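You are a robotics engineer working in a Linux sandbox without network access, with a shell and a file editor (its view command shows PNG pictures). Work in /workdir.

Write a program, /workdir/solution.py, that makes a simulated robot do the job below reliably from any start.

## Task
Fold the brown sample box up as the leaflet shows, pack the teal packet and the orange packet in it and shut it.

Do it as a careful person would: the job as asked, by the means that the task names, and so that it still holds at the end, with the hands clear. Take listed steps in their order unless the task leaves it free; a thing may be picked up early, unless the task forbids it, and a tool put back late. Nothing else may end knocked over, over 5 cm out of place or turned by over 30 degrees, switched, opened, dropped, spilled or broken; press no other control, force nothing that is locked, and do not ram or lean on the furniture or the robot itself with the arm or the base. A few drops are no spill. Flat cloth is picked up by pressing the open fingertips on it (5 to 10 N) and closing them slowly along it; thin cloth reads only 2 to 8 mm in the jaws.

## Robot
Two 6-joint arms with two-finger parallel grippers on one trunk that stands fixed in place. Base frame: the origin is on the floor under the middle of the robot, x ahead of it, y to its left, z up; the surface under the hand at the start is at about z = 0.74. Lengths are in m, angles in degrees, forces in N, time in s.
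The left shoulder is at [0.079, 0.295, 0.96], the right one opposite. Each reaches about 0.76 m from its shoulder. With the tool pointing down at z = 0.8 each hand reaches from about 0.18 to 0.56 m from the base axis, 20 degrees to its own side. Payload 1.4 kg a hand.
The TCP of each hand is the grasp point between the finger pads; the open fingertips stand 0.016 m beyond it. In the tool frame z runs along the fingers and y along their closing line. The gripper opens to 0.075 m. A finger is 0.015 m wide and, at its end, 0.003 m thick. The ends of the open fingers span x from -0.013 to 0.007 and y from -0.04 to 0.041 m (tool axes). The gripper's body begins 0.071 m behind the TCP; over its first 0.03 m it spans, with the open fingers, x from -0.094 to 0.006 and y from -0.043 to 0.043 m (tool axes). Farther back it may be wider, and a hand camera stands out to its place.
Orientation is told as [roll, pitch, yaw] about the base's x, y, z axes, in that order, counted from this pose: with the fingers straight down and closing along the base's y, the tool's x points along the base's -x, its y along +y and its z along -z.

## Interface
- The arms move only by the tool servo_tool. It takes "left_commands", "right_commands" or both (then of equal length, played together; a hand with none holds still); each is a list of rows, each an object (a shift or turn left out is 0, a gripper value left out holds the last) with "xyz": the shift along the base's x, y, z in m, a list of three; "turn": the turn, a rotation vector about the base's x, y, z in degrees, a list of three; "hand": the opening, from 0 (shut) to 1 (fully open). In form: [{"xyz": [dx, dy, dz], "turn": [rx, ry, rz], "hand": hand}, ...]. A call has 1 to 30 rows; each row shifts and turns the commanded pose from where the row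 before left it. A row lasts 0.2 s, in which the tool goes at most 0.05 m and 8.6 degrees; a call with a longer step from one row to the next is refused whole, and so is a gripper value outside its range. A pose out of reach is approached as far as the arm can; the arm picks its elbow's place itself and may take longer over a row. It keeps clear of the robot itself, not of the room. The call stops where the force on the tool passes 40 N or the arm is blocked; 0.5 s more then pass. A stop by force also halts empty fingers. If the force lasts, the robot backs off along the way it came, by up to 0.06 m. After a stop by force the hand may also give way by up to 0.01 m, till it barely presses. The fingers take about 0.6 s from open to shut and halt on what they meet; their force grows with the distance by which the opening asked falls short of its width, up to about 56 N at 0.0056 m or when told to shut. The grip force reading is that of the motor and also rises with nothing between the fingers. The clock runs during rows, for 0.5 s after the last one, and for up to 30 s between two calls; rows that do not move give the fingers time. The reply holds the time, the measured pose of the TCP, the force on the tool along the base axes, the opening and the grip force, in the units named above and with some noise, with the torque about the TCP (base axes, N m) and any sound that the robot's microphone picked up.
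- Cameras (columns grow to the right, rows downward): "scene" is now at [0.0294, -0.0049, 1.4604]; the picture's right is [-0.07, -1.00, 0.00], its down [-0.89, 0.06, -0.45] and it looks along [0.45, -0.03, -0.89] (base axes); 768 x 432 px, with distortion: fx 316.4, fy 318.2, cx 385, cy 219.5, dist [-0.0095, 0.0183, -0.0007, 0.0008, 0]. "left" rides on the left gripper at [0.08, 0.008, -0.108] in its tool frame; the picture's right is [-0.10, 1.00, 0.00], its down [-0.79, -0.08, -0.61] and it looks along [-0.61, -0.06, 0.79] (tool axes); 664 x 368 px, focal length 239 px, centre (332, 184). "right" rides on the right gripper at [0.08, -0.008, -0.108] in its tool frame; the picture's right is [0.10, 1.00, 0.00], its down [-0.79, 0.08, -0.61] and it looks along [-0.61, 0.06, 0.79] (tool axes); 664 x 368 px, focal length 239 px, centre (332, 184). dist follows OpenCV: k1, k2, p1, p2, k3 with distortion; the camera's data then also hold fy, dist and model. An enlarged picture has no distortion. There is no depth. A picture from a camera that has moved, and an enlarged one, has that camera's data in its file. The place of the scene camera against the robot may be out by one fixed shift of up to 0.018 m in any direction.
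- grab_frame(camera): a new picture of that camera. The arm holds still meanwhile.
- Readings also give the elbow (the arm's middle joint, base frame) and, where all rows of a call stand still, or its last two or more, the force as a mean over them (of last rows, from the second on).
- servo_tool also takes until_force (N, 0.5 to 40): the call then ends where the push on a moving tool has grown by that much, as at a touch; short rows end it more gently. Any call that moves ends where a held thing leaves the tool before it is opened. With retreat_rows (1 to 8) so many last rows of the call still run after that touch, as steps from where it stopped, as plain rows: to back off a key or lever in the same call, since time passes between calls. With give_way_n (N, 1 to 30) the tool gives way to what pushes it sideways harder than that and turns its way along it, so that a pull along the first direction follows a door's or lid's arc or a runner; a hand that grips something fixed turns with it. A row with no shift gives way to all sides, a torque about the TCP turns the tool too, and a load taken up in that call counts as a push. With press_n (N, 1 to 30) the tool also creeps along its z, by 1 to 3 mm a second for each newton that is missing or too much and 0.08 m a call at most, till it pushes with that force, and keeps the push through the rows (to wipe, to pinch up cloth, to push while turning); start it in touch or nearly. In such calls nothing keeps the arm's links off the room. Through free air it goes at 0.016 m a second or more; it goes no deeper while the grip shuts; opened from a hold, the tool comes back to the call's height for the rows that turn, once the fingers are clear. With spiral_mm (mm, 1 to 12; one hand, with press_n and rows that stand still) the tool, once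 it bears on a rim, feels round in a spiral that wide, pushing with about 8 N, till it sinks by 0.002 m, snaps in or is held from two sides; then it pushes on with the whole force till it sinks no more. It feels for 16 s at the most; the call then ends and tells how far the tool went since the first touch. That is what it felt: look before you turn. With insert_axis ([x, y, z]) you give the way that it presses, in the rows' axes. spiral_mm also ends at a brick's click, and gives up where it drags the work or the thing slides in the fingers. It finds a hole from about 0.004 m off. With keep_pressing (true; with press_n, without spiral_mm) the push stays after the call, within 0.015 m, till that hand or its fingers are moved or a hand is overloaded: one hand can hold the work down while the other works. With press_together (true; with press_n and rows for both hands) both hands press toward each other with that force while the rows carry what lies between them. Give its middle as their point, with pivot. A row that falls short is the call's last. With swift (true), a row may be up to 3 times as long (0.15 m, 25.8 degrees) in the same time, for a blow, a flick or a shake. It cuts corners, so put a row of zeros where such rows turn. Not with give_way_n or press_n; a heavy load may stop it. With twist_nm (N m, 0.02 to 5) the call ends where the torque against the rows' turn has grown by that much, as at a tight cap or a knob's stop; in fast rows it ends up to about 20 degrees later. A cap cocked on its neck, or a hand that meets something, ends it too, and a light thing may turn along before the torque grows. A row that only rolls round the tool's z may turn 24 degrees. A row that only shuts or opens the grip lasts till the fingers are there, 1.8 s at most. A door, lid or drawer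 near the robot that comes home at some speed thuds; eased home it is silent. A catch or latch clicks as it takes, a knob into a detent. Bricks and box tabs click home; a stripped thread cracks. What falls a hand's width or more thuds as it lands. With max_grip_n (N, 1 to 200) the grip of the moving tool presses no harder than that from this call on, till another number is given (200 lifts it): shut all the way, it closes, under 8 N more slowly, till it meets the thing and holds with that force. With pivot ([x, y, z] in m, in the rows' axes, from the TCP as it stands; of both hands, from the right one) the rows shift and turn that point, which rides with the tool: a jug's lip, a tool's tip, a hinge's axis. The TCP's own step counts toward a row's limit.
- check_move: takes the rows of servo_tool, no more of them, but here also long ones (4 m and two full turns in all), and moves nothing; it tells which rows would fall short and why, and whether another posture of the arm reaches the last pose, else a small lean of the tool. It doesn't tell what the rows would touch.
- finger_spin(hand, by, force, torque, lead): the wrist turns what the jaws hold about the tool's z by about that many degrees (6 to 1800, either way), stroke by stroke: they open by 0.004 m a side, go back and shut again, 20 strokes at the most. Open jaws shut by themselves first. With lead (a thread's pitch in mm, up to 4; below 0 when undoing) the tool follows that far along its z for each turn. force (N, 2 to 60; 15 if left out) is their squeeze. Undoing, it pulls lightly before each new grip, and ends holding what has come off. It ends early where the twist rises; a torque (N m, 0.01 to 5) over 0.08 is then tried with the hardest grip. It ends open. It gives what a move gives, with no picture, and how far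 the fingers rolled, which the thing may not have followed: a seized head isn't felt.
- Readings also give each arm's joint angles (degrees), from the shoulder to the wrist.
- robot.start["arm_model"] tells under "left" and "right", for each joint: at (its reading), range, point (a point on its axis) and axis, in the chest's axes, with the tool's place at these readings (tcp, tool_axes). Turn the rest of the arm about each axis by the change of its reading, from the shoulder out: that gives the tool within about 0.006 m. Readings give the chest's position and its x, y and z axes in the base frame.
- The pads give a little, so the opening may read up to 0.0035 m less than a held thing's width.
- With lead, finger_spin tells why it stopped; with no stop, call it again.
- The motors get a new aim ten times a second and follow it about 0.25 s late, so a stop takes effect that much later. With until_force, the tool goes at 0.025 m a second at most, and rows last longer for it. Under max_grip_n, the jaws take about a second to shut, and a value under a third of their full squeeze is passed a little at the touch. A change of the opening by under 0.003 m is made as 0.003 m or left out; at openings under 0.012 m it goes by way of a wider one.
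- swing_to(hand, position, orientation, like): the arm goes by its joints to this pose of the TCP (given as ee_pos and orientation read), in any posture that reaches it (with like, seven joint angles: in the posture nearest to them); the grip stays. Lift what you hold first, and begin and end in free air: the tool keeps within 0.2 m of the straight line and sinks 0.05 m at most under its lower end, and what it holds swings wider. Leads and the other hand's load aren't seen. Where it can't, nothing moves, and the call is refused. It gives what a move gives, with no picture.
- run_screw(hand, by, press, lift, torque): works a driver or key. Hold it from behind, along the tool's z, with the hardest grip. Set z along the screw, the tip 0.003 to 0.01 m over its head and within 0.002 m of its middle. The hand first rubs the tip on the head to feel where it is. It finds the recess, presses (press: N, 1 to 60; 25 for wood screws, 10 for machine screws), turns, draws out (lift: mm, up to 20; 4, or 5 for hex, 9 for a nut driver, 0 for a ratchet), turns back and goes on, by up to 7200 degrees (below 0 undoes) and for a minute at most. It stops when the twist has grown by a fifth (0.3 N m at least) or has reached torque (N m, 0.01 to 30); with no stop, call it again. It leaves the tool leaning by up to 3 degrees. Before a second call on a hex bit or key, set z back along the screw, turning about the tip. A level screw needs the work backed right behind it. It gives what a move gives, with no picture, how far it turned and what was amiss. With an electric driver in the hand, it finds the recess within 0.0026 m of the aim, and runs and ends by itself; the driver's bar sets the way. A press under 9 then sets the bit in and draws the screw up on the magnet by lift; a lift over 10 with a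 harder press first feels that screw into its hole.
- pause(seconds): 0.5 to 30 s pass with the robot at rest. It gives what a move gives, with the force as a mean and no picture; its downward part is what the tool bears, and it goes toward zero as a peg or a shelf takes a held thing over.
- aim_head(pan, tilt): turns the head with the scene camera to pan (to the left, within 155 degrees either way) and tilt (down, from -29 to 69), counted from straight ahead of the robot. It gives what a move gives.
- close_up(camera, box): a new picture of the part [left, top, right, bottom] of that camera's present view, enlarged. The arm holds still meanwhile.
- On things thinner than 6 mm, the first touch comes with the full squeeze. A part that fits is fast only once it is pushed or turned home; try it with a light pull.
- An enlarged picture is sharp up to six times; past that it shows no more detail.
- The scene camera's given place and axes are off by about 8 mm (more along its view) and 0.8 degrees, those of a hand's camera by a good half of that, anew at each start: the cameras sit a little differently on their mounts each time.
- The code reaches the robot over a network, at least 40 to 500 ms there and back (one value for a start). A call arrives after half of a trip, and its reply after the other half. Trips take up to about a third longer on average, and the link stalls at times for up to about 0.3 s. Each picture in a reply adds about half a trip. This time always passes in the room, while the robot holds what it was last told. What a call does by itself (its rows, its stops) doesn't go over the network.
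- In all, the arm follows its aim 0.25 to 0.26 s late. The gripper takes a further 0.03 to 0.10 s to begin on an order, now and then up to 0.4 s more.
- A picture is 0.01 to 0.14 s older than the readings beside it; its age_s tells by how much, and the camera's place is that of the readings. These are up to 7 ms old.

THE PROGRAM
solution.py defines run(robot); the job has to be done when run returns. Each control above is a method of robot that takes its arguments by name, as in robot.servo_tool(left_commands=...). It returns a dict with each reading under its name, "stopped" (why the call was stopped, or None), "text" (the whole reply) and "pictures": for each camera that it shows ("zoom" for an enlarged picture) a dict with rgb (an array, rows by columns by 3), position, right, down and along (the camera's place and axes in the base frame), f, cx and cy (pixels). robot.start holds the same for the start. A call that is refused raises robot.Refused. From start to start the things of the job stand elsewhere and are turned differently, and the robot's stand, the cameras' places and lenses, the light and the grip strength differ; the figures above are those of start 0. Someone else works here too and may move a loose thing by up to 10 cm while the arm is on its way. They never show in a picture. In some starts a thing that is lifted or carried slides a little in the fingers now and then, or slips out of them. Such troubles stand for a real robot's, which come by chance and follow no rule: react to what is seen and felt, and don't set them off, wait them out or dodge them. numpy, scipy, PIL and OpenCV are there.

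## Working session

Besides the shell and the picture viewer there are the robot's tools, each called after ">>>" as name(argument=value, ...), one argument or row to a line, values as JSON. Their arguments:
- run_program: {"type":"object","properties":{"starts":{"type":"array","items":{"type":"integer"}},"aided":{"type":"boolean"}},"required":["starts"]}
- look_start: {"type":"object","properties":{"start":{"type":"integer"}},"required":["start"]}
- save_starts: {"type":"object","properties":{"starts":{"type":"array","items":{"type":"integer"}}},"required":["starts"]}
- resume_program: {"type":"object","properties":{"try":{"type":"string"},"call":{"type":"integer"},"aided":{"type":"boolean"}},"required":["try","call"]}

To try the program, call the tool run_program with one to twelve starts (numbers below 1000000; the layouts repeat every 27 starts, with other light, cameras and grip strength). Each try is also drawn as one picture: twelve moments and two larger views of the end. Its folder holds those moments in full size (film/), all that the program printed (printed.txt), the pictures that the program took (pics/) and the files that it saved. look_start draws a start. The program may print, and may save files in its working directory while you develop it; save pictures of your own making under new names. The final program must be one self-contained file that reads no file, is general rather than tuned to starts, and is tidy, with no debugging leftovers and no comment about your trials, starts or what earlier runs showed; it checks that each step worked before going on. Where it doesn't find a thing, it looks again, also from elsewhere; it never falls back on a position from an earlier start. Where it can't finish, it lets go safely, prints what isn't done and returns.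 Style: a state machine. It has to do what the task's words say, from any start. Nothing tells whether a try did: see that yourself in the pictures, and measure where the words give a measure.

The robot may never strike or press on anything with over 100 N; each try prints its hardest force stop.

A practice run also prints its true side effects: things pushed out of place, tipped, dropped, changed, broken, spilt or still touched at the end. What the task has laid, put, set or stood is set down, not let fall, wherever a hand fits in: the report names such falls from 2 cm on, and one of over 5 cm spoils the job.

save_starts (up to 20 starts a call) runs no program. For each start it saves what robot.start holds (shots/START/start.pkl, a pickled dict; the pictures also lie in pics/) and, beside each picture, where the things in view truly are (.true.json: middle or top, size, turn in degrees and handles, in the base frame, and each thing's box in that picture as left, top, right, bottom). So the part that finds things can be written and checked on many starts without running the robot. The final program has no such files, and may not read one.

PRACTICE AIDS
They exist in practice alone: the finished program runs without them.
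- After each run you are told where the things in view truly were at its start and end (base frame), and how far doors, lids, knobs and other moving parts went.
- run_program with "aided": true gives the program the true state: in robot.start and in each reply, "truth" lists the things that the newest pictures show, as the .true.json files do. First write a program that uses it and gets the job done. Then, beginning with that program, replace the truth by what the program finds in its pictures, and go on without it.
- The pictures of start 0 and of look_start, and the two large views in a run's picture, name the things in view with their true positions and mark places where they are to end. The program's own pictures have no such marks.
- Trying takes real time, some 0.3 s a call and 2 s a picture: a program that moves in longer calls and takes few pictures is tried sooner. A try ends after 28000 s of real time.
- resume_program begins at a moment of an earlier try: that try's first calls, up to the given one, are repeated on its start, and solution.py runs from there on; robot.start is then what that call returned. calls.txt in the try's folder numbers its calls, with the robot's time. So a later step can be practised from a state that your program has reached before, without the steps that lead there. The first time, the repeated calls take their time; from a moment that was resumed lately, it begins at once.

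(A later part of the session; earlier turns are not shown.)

```bash
cd /workdir; sed -n 1,350p src/i_job.py
```

```text
# ---------------------------------------------------------------- the job

SAG = 7
DOUBLE_WALL = 9.5 * MM
FOLDED_FRONT = {"front": 90, "top": 82, "inner": 98, **dict.fromkeys(SIDES + EARS, 90)}
SQUARE_WING = 87
FLUSH = 4.5
FLATTENING = [(45, 50), (40, 25), (18, 25), (3, 25), (-8, 24), (-16, 21), (-22, 16), (-25, 10)]
GRIP_DEPTH = 11
PACKET_GRIP = 8
SETTING_DOWN = [(22, 80), (22, 40), (32, 30), (28, 19.5 - GRIP_DEPTH)]
MOST_TRIES = {"decide": 200, "recover": 30}


class Job(Bench):
    """The state machine. Each state does one step, looks at the result and returns the next state."""

    def __init__(self, robot):
        super().__init__(robot)
        self.tries = Counter()
        self.calibrated = False
        self.pressed = False
        self.order = list(COLOURS)

    def survey(self):
        for arm in self.rig.arms:
            self.rig.swing(arm, PARKED * [arm.side, 1, 1, 1, 1, arm.side])
        for pan, tilt in ((0, 58), (-20, 52), (20, 52)):
            self.rig.call("aim_head", pan=pan, tilt=tilt)
            self.overview = self.rig.view("scene")
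            fit = self.spot(Carton.lying(0.4, 0.0, 0.0), {})
            if fit.match > 0.2:
                self.carton = fit.carton
                self.take_stock()
                return self.calibrate
        raise Trouble("the blank is not to be seen")

    def spot(self, carton, doubt):
        """The best fit of a carton folded like this one, anywhere in the overview."""
        guesses = brown_guesses(carton, self.overview)
        view = self.close_view(np.vstack([guess.corners() for guess in guesses]))
        return max((measured(guess, [view], doubt) for guess in guesses), key=lambda fit: fit.evidence)

    def take_stock(self):
        """Find the table's edges, the packets and the other things in the overview."""
        self.corner = table_corner(self.overview, self.carton)
        view = self.close_view(TABLE_TOP)
        found = {colour: find_packet(view, colour) or find_packet(self.overview, colour) for colour in COLOURS}
        self.packets = {colour: pose for colour, pose in found.items() if pose}
        known = [self.carton.corners([name]) for name in NAMES] + [p(PACKET_CORNERS) for p in self.packets.values()]
        self.things = other_things(self.overview, self.corner, known)

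    def calibrate(self):
        calibration = Calibration(self.rig, self.carton)
        calibration.sight(self.close_view(self.carton.corners()), (8, 6, 4, 3, 2, 1.5))
        for arm in self.rig.arms:
            obstacles = self.obstacles(arm).plus(self.carton.dots() + 0.02 * UP)
            options = [joints for far in (0.25, 0.33) for y in (-40, 30, 90)
                       for joints in self.lookouts(arm, self.carton.at(0, y), obstacles, 0.025, 40, far)]
            chosen = options[:1]
            while len(chosen) < 9:
                chosen.append(max(options, key=lambda q: min(np.linalg.norm((q - c)[3:] * [1, 1, 0.6]) for c in chosen)))
            for joints in sorted(chosen, key=lambda q: q[5]):
                self.travel(arm, joints, WIDE, obstacles)
                calibration.sight(self.rig.view(arm.name), (28, 20, 14, 10, 7, 5, 3, 2, 1.5))
                calibration.solve()
            self.park(arm)
        for view in list(calibration.sightings):
            calibration.sight(view, (8, 6, 4, 3, 2, 1.5))
        calibration.solve()
        self.carton = calibration.carton
        self.overview = self.rig.view("scene")
        self.take_stock()
        self.calibrated = True
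        return self.decide

    def lacking(self):
        """The states whose work is still to be done, in the leaflet's order."""
        angles = self.carton.angles

        def least(names):
            return min(angles[name] for name in names)

        tucked = self.carton.gape < 16 and angles["flap"] > 72
        work = [(self.lay_flat, self.carton.tilt > 10),
                (self.first_side, angles[self.right_side()] < 30 and abs(abs(self.carton.yaw) - 90) < 50),
                (self.turn_round, angles["side+"] < 30),
                (self.second_side, angles["side-"] < 30),
                (self.square_side, not self.locked and least(SIDES) < 79),
                (self.turn_ear, not self.locked and least(EARS) < 76),
                (self.raise_front, angles["front"] < 30),
                (self.lock_front, not self.locked),
                (self.raise_back, angles["back"] < 25),
                (self.raise_wing, least(WINGS) < 35),
                (self.square_wing, not tucked and least(WINGS) < SQUARE_WING),
                (self.bend_flap, angles["flap"] < 35),
                (self.bend_lid, angles["lid"] < 26),
                (self.pack, len(self.packed) < len(COLOURS)),
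                (self.shut, not tucked),
                (self.press_home, not self.pressed or self.carton.gape > FLUSH)]
        return [state for state, lacks in work if lacks]

    def decide(self):
        return [*self.lacking(), self.finish][0]

    def lay_flat(self):
        """Set the carton, which has tipped over a crease, back on its base."""
        walls = [pinches(arm, name, [23], [0, -25, 25], SQUARE_FIRST) for arm in self.rig.arms for name in SIDES]
        plan = [self.carton, self.carton.resting(False)]
        options = max(walls, key=lambda options: best_pinch(options, plan, self.surroundings(), self.carton)[1])
        self.lead(options[0].arm, self.grasp(options, plan)[-1], press=0)
        self.let_go(options[0].arm)
        self.look()
        return self.decide

    def right_side(self):
        return "side+" if self.carton.yaw < 0 else "side-"

    def first_side(self):
        """Slide the side that faces right over the table's edge, where it can be pinched, and raise it."""
        name = self.right_side()
        options = pinches(self.right, name, [23], [0, -20, 20, -35, 35], range(-60, 31, 10))

        def best(carton):
            plans = [[carton.bent({name: first}), carton.bent({name: 50}), carton.moved(Pose([0, 0.03, 0])).bent({name: 100})]
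                     for first in (12, 22)]
            return easiest(plans, lambda plan, _: best_pinch(options, plan, self.surroundings(), carton, 0.9)[1], 0.9)

        plan, score = best(self.carton)
        if score > 0.7:
            self.overbend(self.right, self.grasp(options, plan), 100, 0)
            return self.decide
        x, y, _ = self.carton.pose.p
        shifts = [np.array([np.clip(x, 0.39, 0.42) - x, self.corner[1] + inside * MM - y, 0]) for inside in range(85, 45, -5)]
        shift, score = easiest(shifts, lambda shift, _: best(self.carton.moved(Pose(shift)))[1], 0.9)
        if score < FEASIBLE:
            raise Trouble("no way to pinch the first side")
        far = -20 if name == "side+" else 20
        self.slide([self.right], self.carton.pose, [(far, y, 1.5) for y in (30, 0, -30)], shift - [0, 6 * MM, 0],
                   self.surroundings().plus(self.carton.dots()))
        self.carton = self.carton.moved(Pose(0.8 * shift))
        self.stand_by(self.right)
        self.look()
        return self.decide

    def turn_round(self):
        """Turn a blank whose lid points at the robot, by the side that stands."""
        if self.carton.angles["side-"] < 70:
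            return self.square_side
        if self.carton.yaw > 0:
            self.carry(Carton.lying(0.44, self.corner[1] + 0.14, 175))
        self.carry(Carton.lying(0.41, self.corner[1] + 0.07, -100))
        return self.decide

    def second_side(self):
        """Tip the blank by its right side, so that the left hand can pinch the other side."""
        holds = pinches(self.right, "side+", [23], [0], SQUARE_FIRST)
        grips = pinches(self.left, "side-", [23], [0, -20, 20], range(-30, 61, 10))

        def tipping(carton):
            return [carton, carton.pitched(262, 18).bent({"side+": carton.angles["side+"] - SAG})]

        def raising(tipped):
            flat = tipped.pitched(262, -tipped.tilt).laid()
            return [tipped.bent({"side-": 15}), flat.bent({"side-": 50}), flat.bent({"side-": 100})]

        def rate(carton):
            plan = tipping(carton)
            score = best_pinch(grips, raising(plan[-1]), self.surroundings(), plan[-1], 0.9)[1]
            score = min(score, (carton.at(0, 250)[1] - self.corner[1]) / 0.02)
            return min(score, best_pinch(holds, plan, self.surroundings(), carton, 0.9)[1]) if score > 0 else score

        self.arrange(rate, yaws=range(-120, -59, 10))
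        self.lead(self.right, *self.grasp(holds, tipping(self.carton))[1:], press=0)
        self.stand_by(self.left)
        self.look(**{"side+": 4})
        plan = self.grasp(grips, raising(self.carton))
        self.let_go(self.right)
        self.park(self.right)
        self.overbend(self.left, plan, 100, 0)
        self.look(**{"side+": 6})
        return self.decide

    def square_side(self):
        def way(arm, name):
            return (pinches(arm, name, [23, 28], [0], sorted(range(-60, 61, 10), key=abs)),
                    lambda carton: [carton, carton.bent({name: 139})])

        ways = [way(arm, name) for arm in (self.right, self.left) for name in SIDES if 30 <= self.carton.angles[name] < 79]
        self.overbend(*self.prepare(ways), 143, 60)
        return self.decide

    def turn_ear(self):
        """Turn in an ear, bearing on the far end of its side so that the blank stays put."""
        def way(arm, name):
            down, end = (1 if name in ("front ear+", "back ear-") else -1), (1 if "back" in name else -1)

            def plan_for(carton):
                upright = carton.bent({PANELS[name].parent: 89})
                return [upright] + [c.pitched(58 * end, -3 * end) for c in (upright, upright.bent({name: 153}))]

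            return pinches(arm, name, [45], [0, -6 * down], down * np.array([90, 75, 105, 60])), plan_for

        ways = [way(arm, name) for name in EARS if self.carton.angles[name] < 76 for arm in (self.right, self.left)]
        self.overbend(*self.prepare(ways), 153, 15, 6 * MM)
        return self.decide

    def roll(self, name, rest):
        """Fold a wall up by rolling the carton over that crease and back, so that the table does the bending."""
        y = PANELS[name].pivot[1] / MM

        def plan_for(carton):
            return [carton.pitched(y, np.sign(y) * a).bent({name: max(a, carton.angles[name])})
                    for a in 88 - np.abs(steps(-88, 88, 11))]

        arm, plan = self.prepare([(pinches(arm, side, [23], [0, -25, 25], SQUARE_FIRST), plan_for)
                                  for arm in (self.right, self.left) for side in SIDES])
        self.unsure = {name: 40}
        self.lead(arm, *plan[1:9], press=6 * MM)
        self.rig.wait(10)
        self.lead(arm, *plan[9:], press=2 * MM)
        self.carton = self.carton.bent({name: rest})
        self.let_go(arm)
        self.look(**{name: 12})
        return self.decide

    def raise_front(self):
        return self.roll("front", 49)

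    def folding_keys(self):
        """The way (y, z, tilt, opening) by which the inner wall is brought up, over the ears and down.

        While it is straight, the back of the inner finger pushes it. Once it is bent, the outer finger raises the front.
        """
        now = Carton(Pose(), self.carton.angles)
        up = now.bent({"front": 90, "top": now.angles["top"] + 15})
        start, way = now.bent({"front": now.angles["front"] - 20}), []
        if now.angles["top"] + now.angles["inner"] < 60:
            for state in through([start, up, up.bent({"top": 92, "inner": 18})], 15):
                face, edge = (state.on("inner", 0, -116.5 - out, -2)[1:] / MM for out in (31, 45))
                z = min(face[1], edge[1] - 17) if edge[0] < face[0] else face[1]
                way.append((min(face[0], edge[0] - 0.36 * (edge[1] - z)) - 25, z, 0, 46))
            way.insert(0, (min(way[0][0], now.on("inner", 0, -164.5)[1] / MM - 39), *way[0][1:]))
        else:
            for state, tilt in [(state, 35) for state in between(start, up)] + [(up, 22), (up, 10)]:
                way.append((*state.on("front", 0, -100, -2)[1:] / MM + 33 * toward(tilt)[:2], tilt, 66))
        y, z, tilt, opening = way[0]
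        return [(y, z + 40, tilt, opening), *way, (-50, 27, 0, 46), (-47, 22, 0, 32), (-49, 14, 0, 26)]

    def wall_press(self, arm, joints, carton):
        """The other hand's easiest way onto the top of the front wall, beside the arm that pinches it."""
        edgewise = itertools.product([-58], (0, -20, -35, 20), (45, 30, 60), (0, 180, 35, 215, -35, 145))
        flatwise = [(-58 + 8 * np.sign(across), across, along, spin)
                    for across in (-50, -60, 50, 60) for along in (0, 20, 35) for spin in (90, 270)]
        presses = [Stroke(self.rig.other(arm), [(end * 55, y, 51 + z, 0, 0) for z in (HOVER, -3)],
                          turn(ACROSS, across) @ turn(ALONG, end * along) @ axes(-UP, toward(spin)))
                   for y, across, along, spin in [*edgewise, *flatwise] for end in (1, -1)]
        return best_helper(presses, arm, [joints], PINCHED, carton.pose, self.surroundings())

    def folding_team(self, carton):
        pushes = [push for x in (0, -22, 22)
                  for push in strokes(self.rig.arms, [(x, *key) for key in self.folding_keys()])]
        holds = pins(self.rig.arms, [(x, y, 1.5) for y in (95, 135, 175) for x in (0, -40, 40)
                                     if (carton.at(x, y)[:2] - self.corner).min() > 0.012])
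        spared = carton.dots([name for name in NAMES if "front" not in name and name not in ("top", "inner")])

        def pressing(push):
            return self.wall_press(push.arm, push.arm.joints_for(push.on(carton.pose)[-1][0]), carton)[1]

        return best_team(pushes, holds, carton.pose, self.surroundings(), (spared, carton.dots()), pressing)

    def lock_front(self):
        """Fold the inner wall down and pinch it to the front wall, while the other hand presses its tabs home."""
        push, hold = self.team_up(self.folding_team)
        arm = push.arm
        self.begin(hold, self.carton.pose)
        self.begin(push, self.carton.pose)
        self.confirm()
        self.pin(hold, self.carton.pose, BEAR_DOWN)
        keys = push.on(self.carton.pose)
        self.rig.follow(arm, [keys[0][0]])
        self.rig.settle(arm)
        self.unsure = {"front": 30, "inner": 30}
        for opening, stage in itertools.groupby(keys, key=lambda key: key[1]):
            self.rig.grip(arm, opening, max_grip_n=15)
            self.rig.insist(arm, [pose for pose, _ in stage], np.eye(3) if opening > 0.04 else [UP], 0.045, 5 * MM)
        self.held[arm] = Pinch(arm, "front", 0, 0, 0, 1)
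        self.pinch_walls(arm, keys[-1][0])
        self.carton = self.carton.bent(FOLDED_FRONT)
        self.let_go(hold.arm)
        if not self.locked:
            self.press_tabs(arm)
        self.let_go(arm)
        self.look()
        return self.decide

    def pinch_walls(self, arm, pose):
        """Squeeze the inner wall against the front wall, easing upward if its tabs catch on the base."""
        for rise in (0, 7, 14):
            self.rig.follow(arm, [pose + rise * MM * UP])
            self.rig.squeeze(arm, DOUBLE_WALL, 30)
            if arm.width < 14 * MM:
                break
        self.rig.follow(arm, [pose + -LEAN_ON * UP])
        if not self.locked:
            self.rig.squeeze(arm, 0.0, 30)
        if not 7 * MM < arm.width < 14 * MM:
            raise Trouble("the inner wall did not fold down")

    def press_tabs(self, arm):
        """Press on the top of the front wall, which that arm pinches, and work its fingers till the tabs click."""
        press, score = self.wall_press(arm, arm.joints, self.carton)
        if score < -0.7:
            raise Trouble("the top of the front wall is out of reach")
        self.begin(press, self.carton.pose)
        self.confirm()
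        self.unsure = {"front": 30, "inner": 30}
        for depth in (14, 22, 32):
            self.pin(press, self.carton.pose, depth * MM)
            for opening in (DOUBLE_WALL + 3.5 * MM, DOUBLE_WALL, 0.0):
                if not self.locked:
                    self.rig.squeeze(arm, opening, 30)
            if self.locked:
                return self.let_go(press.arm)
        raise Trouble("the tabs did not click home")

    def raise_back(self):
        return self.roll("back", 38)

    def bend_on_lid(self, names, peak, most, dwell, yaws):
        def way(arm, name):
            end = -1 if name == "wing-" else 1
            return (pinches(arm, name, [22], -end * np.array([20, 5]), end * np.array([15, 0, 30, -15, 45, -30])),
                    lambda carton: [carton.bent({name: max(12, carton.angles[name])}), carton.bent({name: peak})])

        ways = [way(arm, name) for name in names for arm in (self.right, self.left)]
        self.overbend(*self.prepare(ways, yaws=yaws), most, dwell, 3 * MM)
        return self.decide

    def raise_wing(self):
        return self.bend_on_lid([n for n in WINGS if self.carton.angles[n] < 35], 105, 115, 0, range(-150, -29, 15))

    def wing_team(self, name, carton):
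        """The strokes for folding a wing flat onto the lid and for pressing the lid onto the table meanwhile."""
        end, back = (1 if name == "wing+" else -1), carton.angles["back"]
        keys = [(end * (67.2 + out), 180, z, 0, 0) for out, z in FLATTENING]
        pushes = [Stroke(arm, keys, turn(ACROSS, along) @ turn(ALONG, end * lean) @ axes(-UP, toward(spin)))
                  for along in (0, 15, -15, 30, -30) for lean in (25, 15) for spin in (0, 180, 30, 210, -30, 150)
```

```bash
cd /workdir; sed -n 351,700p src/i_job.py
```

```text
                  for arm in self.rig.arms]
        holds = [Stroke(arm, [(-end * x, 61.5 + out * toward(a)[0], HOVER + out * toward(a)[1], 0, 0)
                              for a in steps(back + 8, 0, 12)], R)
                 for R in downward((15, 28, 40)) if end * R[0, 2] > 0.1
                 for arm in self.rig.arms for x, out in ((30, 115), (30, 85))]
        tipped = carton.resting(True)
        frame = tipped.frames["back"]
        spared = tipped.dots([other for other in NAMES if other != name]), tipped.dots()
        push, hold, score = best_team(pushes, holds, frame, self.surroundings(), spared)
        return push, hold, min(score, (frame([0, 0.19, 0])[:2] - self.corner).min() / 0.03)

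    def square_wing(self):
        """Fold each wing flat onto the lid, so that it springs back to a little past square."""
        names = [name for name in WINGS if self.carton.angles[name] < SQUARE_WING]
        self.arrange(lambda carton: min(self.wing_team(name, carton)[2] for name in names), range(-165, -14, 15))
        for name in names:
            push, hold, score = self.wing_team(name, self.carton)
            if score < FEASIBLE:
                break
            tipped = self.carton.resting(True)
            self.begin(hold, tipped.frames["back"])
            poses = [pose for pose, _ in hold.on(tipped.frames["back"])]
            self.rig.follow(hold.arm, [*poses, poses[-1] + -(HOVER * MM + BEAR_DOWN) * UP], 0.2)
            self.carton = tipped
            self.begin(push, tipped.frames["back"])
            self.look()
            poses = [pose for pose, _ in push.on(self.carton.frames["back"])]
            self.rig.follow(push.arm, poses[:2])
            self.rig.settle(push.arm)
            self.unsure = {name: 30}
            self.rig.insist(push.arm, [*poses[2:], poses[-1] + -5 * MM * UP], most=0.05, within=3.5 * MM)
            self.rig.wait(min(8 * self.tries["square_wing"], 60))
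            self.rig.follow(push.arm, poses[::-1], 0.3)
            self.carton = self.carton.bent({name: 93})
            self.let_go(push.arm, hold.arm)
            self.look(**{name: 8})
        return self.decide

    def bend_flap(self):
        return self.bend_on_lid(["flap"], 100, 104, 0, range(-195, 1, 15))

    def bend_lid(self):
        """Lay the back wall on the table and raise the lid from it by a wing, so that its crease gives."""
        def plan_for(carton):
            back = carton.angles["back"]
            tipped = [carton.bent({"lid": angle}).pitched(61.5, back) for angle in (back, 68, back)]
            return [carton, *tipped, carton.bent({"lid": 38, **dict.fromkeys(WINGS, 100)})]

        ways = [(pinches(arm, name, [19], end * np.array([0, 15, -15]), end * np.array([45, 30, 60, 15, 0, 75])), plan_for)
                for arm in self.rig.arms for name, end in zip(WINGS, (1, -1))]
        arm, plan = self.prepare(ways, yaws=range(-195, 1, 15))
        self.unsure = {"lid": 30}
        self.lead(arm, *plan[1:3])
        self.rig.wait(15)
        self.lead(arm, plan[3], press=5 * MM)
        self.lead(arm, plan[4], press=MM)
        self.let_go(arm)
        self.carton = self.carton.bent({name: plan[0].angles[name] for name in WINGS})
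        self.look(lid=10)
        return self.decide

    def locate(self, colour):
        """Find a packet anew, in the box or on the table."""
        for view in self.search(self.packets.get(colour, self.carton.pose).p):
            boxed, lying = boxed_at(view, colour, self.carton), find_packet(view, colour)
            if boxed is not None:
                self.packets.pop(colour, None)
                self.packed[colour] = boxed
                return
            if lying:
                self.packets[colour] = lying
                return
        raise Trouble(f"the {colour} packet is not to be seen")

    def pick_ups(self, colour, packet, arm, R):
        """The way down onto a packet with the tool's axes at R to it, the easier of its two frames and the rating."""
        stroke = Stroke(arm, [(0, 0, 60, 0, 70), (0, 0, 9 - GRIP_DEPTH, 0, 70)], R)
        frames = [packet @ Pose(R=turn(UP, half)) for half in (0, 180)]
        around = self.surroundings(but=colour).plus(self.carton.dots())
        return stroke, *easiest(frames, lambda frame, floor: stroke.rate(frame, around, floor))

    def grips_on(self, colour, packet):
        """Each arm and tool axes by which the packet can be taken across its width."""
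        grips = [(arm, turn(ACROSS, lean) @ axes(-UP, flip * ACROSS))
                 for lean in (15, 0, 30, -15) for arm in self.rig.arms for flip in (1, -1)]
        return [grip for grip in grips if self.pick_ups(colour, packet, *grip)[2] > 0.4]

    def draw_near(self):
        """Slide a packet that is hard to take toward the nearest place where it is easy, or make room for that."""
        colour = min(self.packets, key=self.order.index)
        packet, around = self.packets[colour], self.surroundings(but=colour).plus(self.carton.dots())
        rest = cKDTree(around.points)

        def rate(shift, _):
            swept = np.vstack([packet(PACKET_CORNERS) + part * shift for part in (0.25, 0.5, 0.75, 1)])
            free = min(rest.query(swept)[0].min(), (swept[:, :2] - self.corner).min()) > 0.012
            return len(self.grips_on(colour, packet + 0.75 * shift)) if free else -1

        shift, count = easiest([far * toward(way) for far in steps(0.04, 0.24, 0.041) for way in range(0, 360, 20)], rate, 4)
        if count < 1:
            self.order.reverse()
            self.arrange(lambda carton: cdist(carton.corners(), [packet.p - 0.1 * ACROSS]).min() / 0.1 - 0.8)
        else:
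            self.slide(self.rig.arms, packet, [(0, 0, 9)], capped(shift, 0.1), around, LEAN_ON)
        return self.decide

    def pack(self):
        """Set a packet down in one half of the box, its fingers sliding down close to the wall."""
        for colour in [colour for colour in COLOURS if colour not in self.packed]:
            self.locate(colour)
        if not self.packets:
            return self.decide
        halves = [-np.sign(place[0]) for place in self.packed.values()] or [1, -1]
        ways = {}
        for colour, packet in self.packets.items():
            grips = self.grips_on(colour, packet)
            if len(grips) > 1:
                ways[colour] = [[Stroke(arm, [(half * x, 5, z, 0, 54) for x, z in SETTING_DOWN], R) for arm, R in grips]
                                for half in halves]
        colour = min(self.packets, key=self.order.index)
        if colour not in ways:
            return self.draw_near

        def best(carton, options):
            return best_stroke(options, carton.pose, Obstacles(self.corner, self.things).plus(carton.dots(LID_PARTS)), 0.9)

        def rate(carton):
            score = best(carton, ways[colour][0])[1]
            for later in [options for other in ways if other != colour for options in ways[other][1:]]:
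                score = min(score, max(0.5, best(carton, later)[1])) if score > 0.5 else score
            return min(score, max(0.5, self.closing_team(carton)[2])) if score > 0.5 else score

        self.arrange(rate, yaws=range(-210, 31, 15))
        put = best(self.carton, ways[colour][0])[0]
        arm = put.arm
        self.pick_up(colour, *self.pick_ups(colour, self.packets[colour], arm, put.R)[:2])
        self.make_way(arm, put.sweep(self.carton.pose))
        self.bring(arm, put.on(self.carton.pose)[0][0])
        self.confirm()
        poses = [pose for pose, _ in put.on(self.carton.pose)]
        self.rig.follow(arm, poses[:1])
        self.rig.settle(arm)
        self.rig.follow(arm, poses[1:3], 0.3)
        self.rig.settle(arm, 2 * MM)
        self.rig.follow(arm, [poses[3] + -3 * MM * UP], GENTLY)
        self.rig.grip(arm, arm.width + 7 * MM)
        self.load = None
        self.rig.follow(arm, poses[2::-1], 0.3)
        self.look()
        self.locate(colour)
        return self.decide

    def bring(self, arm, pose):
        """Travel with a packet in the fingers."""
        obstacles = self.obstacles(arm)
        self.travel(arm, pose, None, obstacles.plus(*(obstacles.points + 0.025 * toward(way) for way in range(0, 360, 90))))
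        if abs(arm.width - PACKET[0]) > 5 * MM:
            raise Trouble("the packet has left the fingers")

    def pick_up(self, colour, stroke, frame):
        """Take a packet by its long sides, a little above the table."""
        arm = stroke.arm
        self.begin(stroke, frame)
        for tolerance in (25 * MM, 6 * MM):
            seen = find_packet(self.rig.view(arm.name), colour)
            if not seen or np.linalg.norm(seen.p - frame.p) > tolerance:
                raise Trouble(f"the {colour} packet is not where it was")
            frame = min((seen @ Pose(R=turn(UP, half)) for half in (0, 180)), key=lambda pose: pose.apart(frame)[1])
            (above, _), (grip, _) = stroke.on(frame)
            self.rig.follow(arm, [above])
            self.rig.settle(arm)
        self.rig.follow(arm, [grip + -13 * MM * UP], 0.2)
        self.rig.follow(arm, [grip + (arm.pose.p[2] - grip.p[2] + 5 * MM) * UP], 0.2)
        self.rig.settle(arm, 2 * MM)
        if not self.rig.hold(arm, PACKET_GRIP, PACKET[0], 5 * MM):
            raise Trouble(f"the fingers did not close on the {colour} packet")
        del self.held[arm], self.packets[colour]
        self.load = arm, arm.pose
        self.withdraw(arm, 0.055 * UP)

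    def closing_keys(self, carton):
        """The keys of the hand that cups the lid and back wall, and of the one that stops the box and tucks the flap."""
        now = Carton(Pose(), carton.angles)
        back, lid, flap = (carton.angles[name] for name in ("back", "lid", "flap"))

        def cup(back, lid, out, tilt, off=(0, 0)):
            y, z = now.bent({"back": back, "lid": lid}).on("lid", 0, 109.6 + out, -3)[1:] / MM + off + 35 * toward(tilt)[:2]
            return 0, y, z, tilt, 70

        def paddle(angle, off, tilt):
            return 0, *(now.bent({"back": 87, "lid": 65, "flap": angle}).on("flap", 0, 262.3, -2)[1:] / MM + off), tilt, 0

        stop, hold, low = (0, -67, 36, 48, 0), cup(89, 63, 62, -32), cup(89, 77, 62, -27)
        return [(cup(back, lid, 42, -55, (40, 20)), (0, -90, 46, 48, 0)),
                (cup(back, lid, 42, -55, (12, 0)), stop),
                (cup(52, lid + 7, 40, -52), stop),
                (cup(70, lid + 16, 40, -48), stop),
                (cup(90, 56, 42, -45), stop),
                (cup(90, 60, 52, -37), stop),
                (hold, (0, -100, 46, 48, 0)),
                (hold, paddle(flap, (-22, -6), 0)),
                (hold, paddle(flap, (-8, -9), 0)),
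                (hold, paddle(70, (-3, -8), 5)),
                (hold, paddle(90, (-3, -5), 15)),
                (hold, (0, -42, 63, 24, 0)),
                (low, (0, -36, 61, 24, 0)),
                (low, (0, -85, 66, 24, 0)),
                (cup(89, 83, 64, -22), (0, -100, 75, 24, 0)),
                (cup(89, 83, 64, -22, (20, 45)), (0, -100, 75, 24, 0))]

    def closing_team(self, carton):
        cups, tucks = (strokes(self.rig.arms, keys) for keys in zip(*self.closing_keys(carton)))
        return best_team(cups, tucks, carton.pose, self.surroundings())

    def shut(self):
        """Bring the lid down with its wings inside, then push the flap in behind the front wall."""
        cup, tuck = team = self.team_up(self.closing_team, yaws=range(-210, 31, 15))

        def go(*stages):
            for stage in stages:
                self.rig.together({stroke.arm: stroke.on(frame)[stage] for stroke in team})
                self.rig.settle(cup.arm, 3 * MM)

        for stroke in team:
            self.begin(stroke, self.carton.pose)
        self.confirm()
        frame = self.carton.pose
        go(0)
        self.rig.settle(tuck.arm)
        self.unsure = {"back": 30, "lid": 30, "flap": 20}
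        go(*range(1, 8))
        self.carton = self.carton.bent({"back": 89, "lid": 63})
        self.look(back=5, lid=10)
        if self.carton.gape > 38:
            raise Trouble("a wing has caught on the side of the box")
        frame = self.carton.pose
        self.unsure = {"back": 30, "lid": 30, "flap": 20}
        go(*range(7, 11))
        self.rig.insist(tuck.arm, [tuck.on(frame)[11][0]], [frame.R @ turn(ACROSS, 24) @ ALONG], 0.02)
        go(*range(12, 16))
        self.held.clear()
        self.pressed = False
        self.carton = self.carton.bent({"back": 88, "lid": 85, "flap": 90})
        self.look(back=3, lid=10)
        return self.decide

    def press_home(self):
        """Press on the seam between lid and front wall, which stops the fingertips where the lid is flush."""
        keys = [(0, -54, 85, 0, 40), (0, -54, 62, 0, 40)]
        ways = [Stroke(arm, keys, turn(ACROSS, lean) @ axes(-UP, toward(spin)))
                for lean in (0, 10, -10) for arm in self.rig.arms for spin in (10, -10, 170, 190)]
        stroke, score = best_stroke(ways, self.carton.pose, self.surroundings())
        if score < FEASIBLE:
            raise Trouble("the lid cannot be pressed home")
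        self.begin(stroke, self.carton.pose)
        self.confirm()
        self.rig.follow(stroke.arm, [stroke.on(self.carton.pose)[0][0]])
        self.rig.settle(stroke.arm)
        self.rig.follow(stroke.arm, [stroke.arm.goal + -(36 * MM + LEAN_ON) * UP], GENTLY)
        self.let_go(stroke.arm)
        self.pressed = True
        self.carton = self.carton.bent({"lid": 180 - self.carton.angles["back"]})
        self.look(lid=5)
        return self.decide

    def finish(self):
        """With the hands clear, see that the box stays shut."""
        for arm in self.rig.arms:
            self.stand_by(arm)
        self.rig.wait(3)
        self.look(back=3, lid=6)
        for arm in self.rig.arms:
            self.park(arm)
        return self.decide if self.lacking() else None

    def free_hands(self):
        """Set down what is held, let go and take the hands away."""
        if self.load and abs(self.load[0].width - PACKET[0]) < 5 * MM:
            arm, place = self.load
            self.withdraw(arm, max(0.0, place.p[2] + 0.07 - arm.pose.p[2]) * UP)
            with suppress(Trouble):
                self.bring(arm, place + 0.04 * UP)
            self.withdraw(arm, (place.p[2] - 3 * MM - arm.pose.p[2]) * UP)
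            self.held[arm] = True
        self.load = None
        for arm, pinch in self.held.items():
            if isinstance(pinch, Pinch) and arm.width > MM and self.carton.tilt > 2:
                with suppress(Trouble):
                    self.lead(arm, self.carton.resting(False), press=0)
        for arm in sorted(self.held, key=lambda arm: bool(self.held[arm])):
            self.let_go(arm, opening=WIDE if arm.width > 6 * MM else AJAR)
            self.withdraw(arm, 0.05 * UP)
        for arm in sorted(self.rig.arms, key=lambda arm: -arm.pose.p[2]):
            self.park(arm)

    def recover(self):
        """After trouble: free the hands and see afresh how the carton lies."""
        if not self.calibrated:
            return self.survey
        self.free_hands()
        doubt = {**{name: 2 for name in (LID_PARTS if self.locked else HINGES) if self.carton.angles[name] > 20}, **self.unsure}
        self.overview = self.rig.view("scene")
        self.carton = max((self.spot(guess, doubt) for guess in self.postures()), key=lambda fit: fit.evidence).carton
        for arm in self.rig.arms:
            self.stand_by(arm)
        self.look(**doubt)
        if self.locked or self.carton.angles["front"] > 75:
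            self.carton = self.carton.bent(FOLDED_FRONT)
        return self.decide

    def give_up(self):
        with suppress(Trouble):
            self.free_hands()
        undone = [state.__name__.replace("_", " ") for state in self.lacking()] if self.calibrated else ["anything"]
        print("Not done:", ", ".join(undone or ["the last check"]))

    def step(self, state):
        """Run one state, unless it has been tried too often, and return the next."""
        name = state.__name__
        self.tries[name] += 1
        if self.tries[name] > MOST_TRIES.get(name, 12):
            return self.give_up()
        try:
            return state()
        except Trouble as trouble:
            print(f"{name}: {trouble}")
            return self.recover


def run(robot):
    job = Job(robot)
    state = job.survey
    while state:
        state = job.step(state)
```

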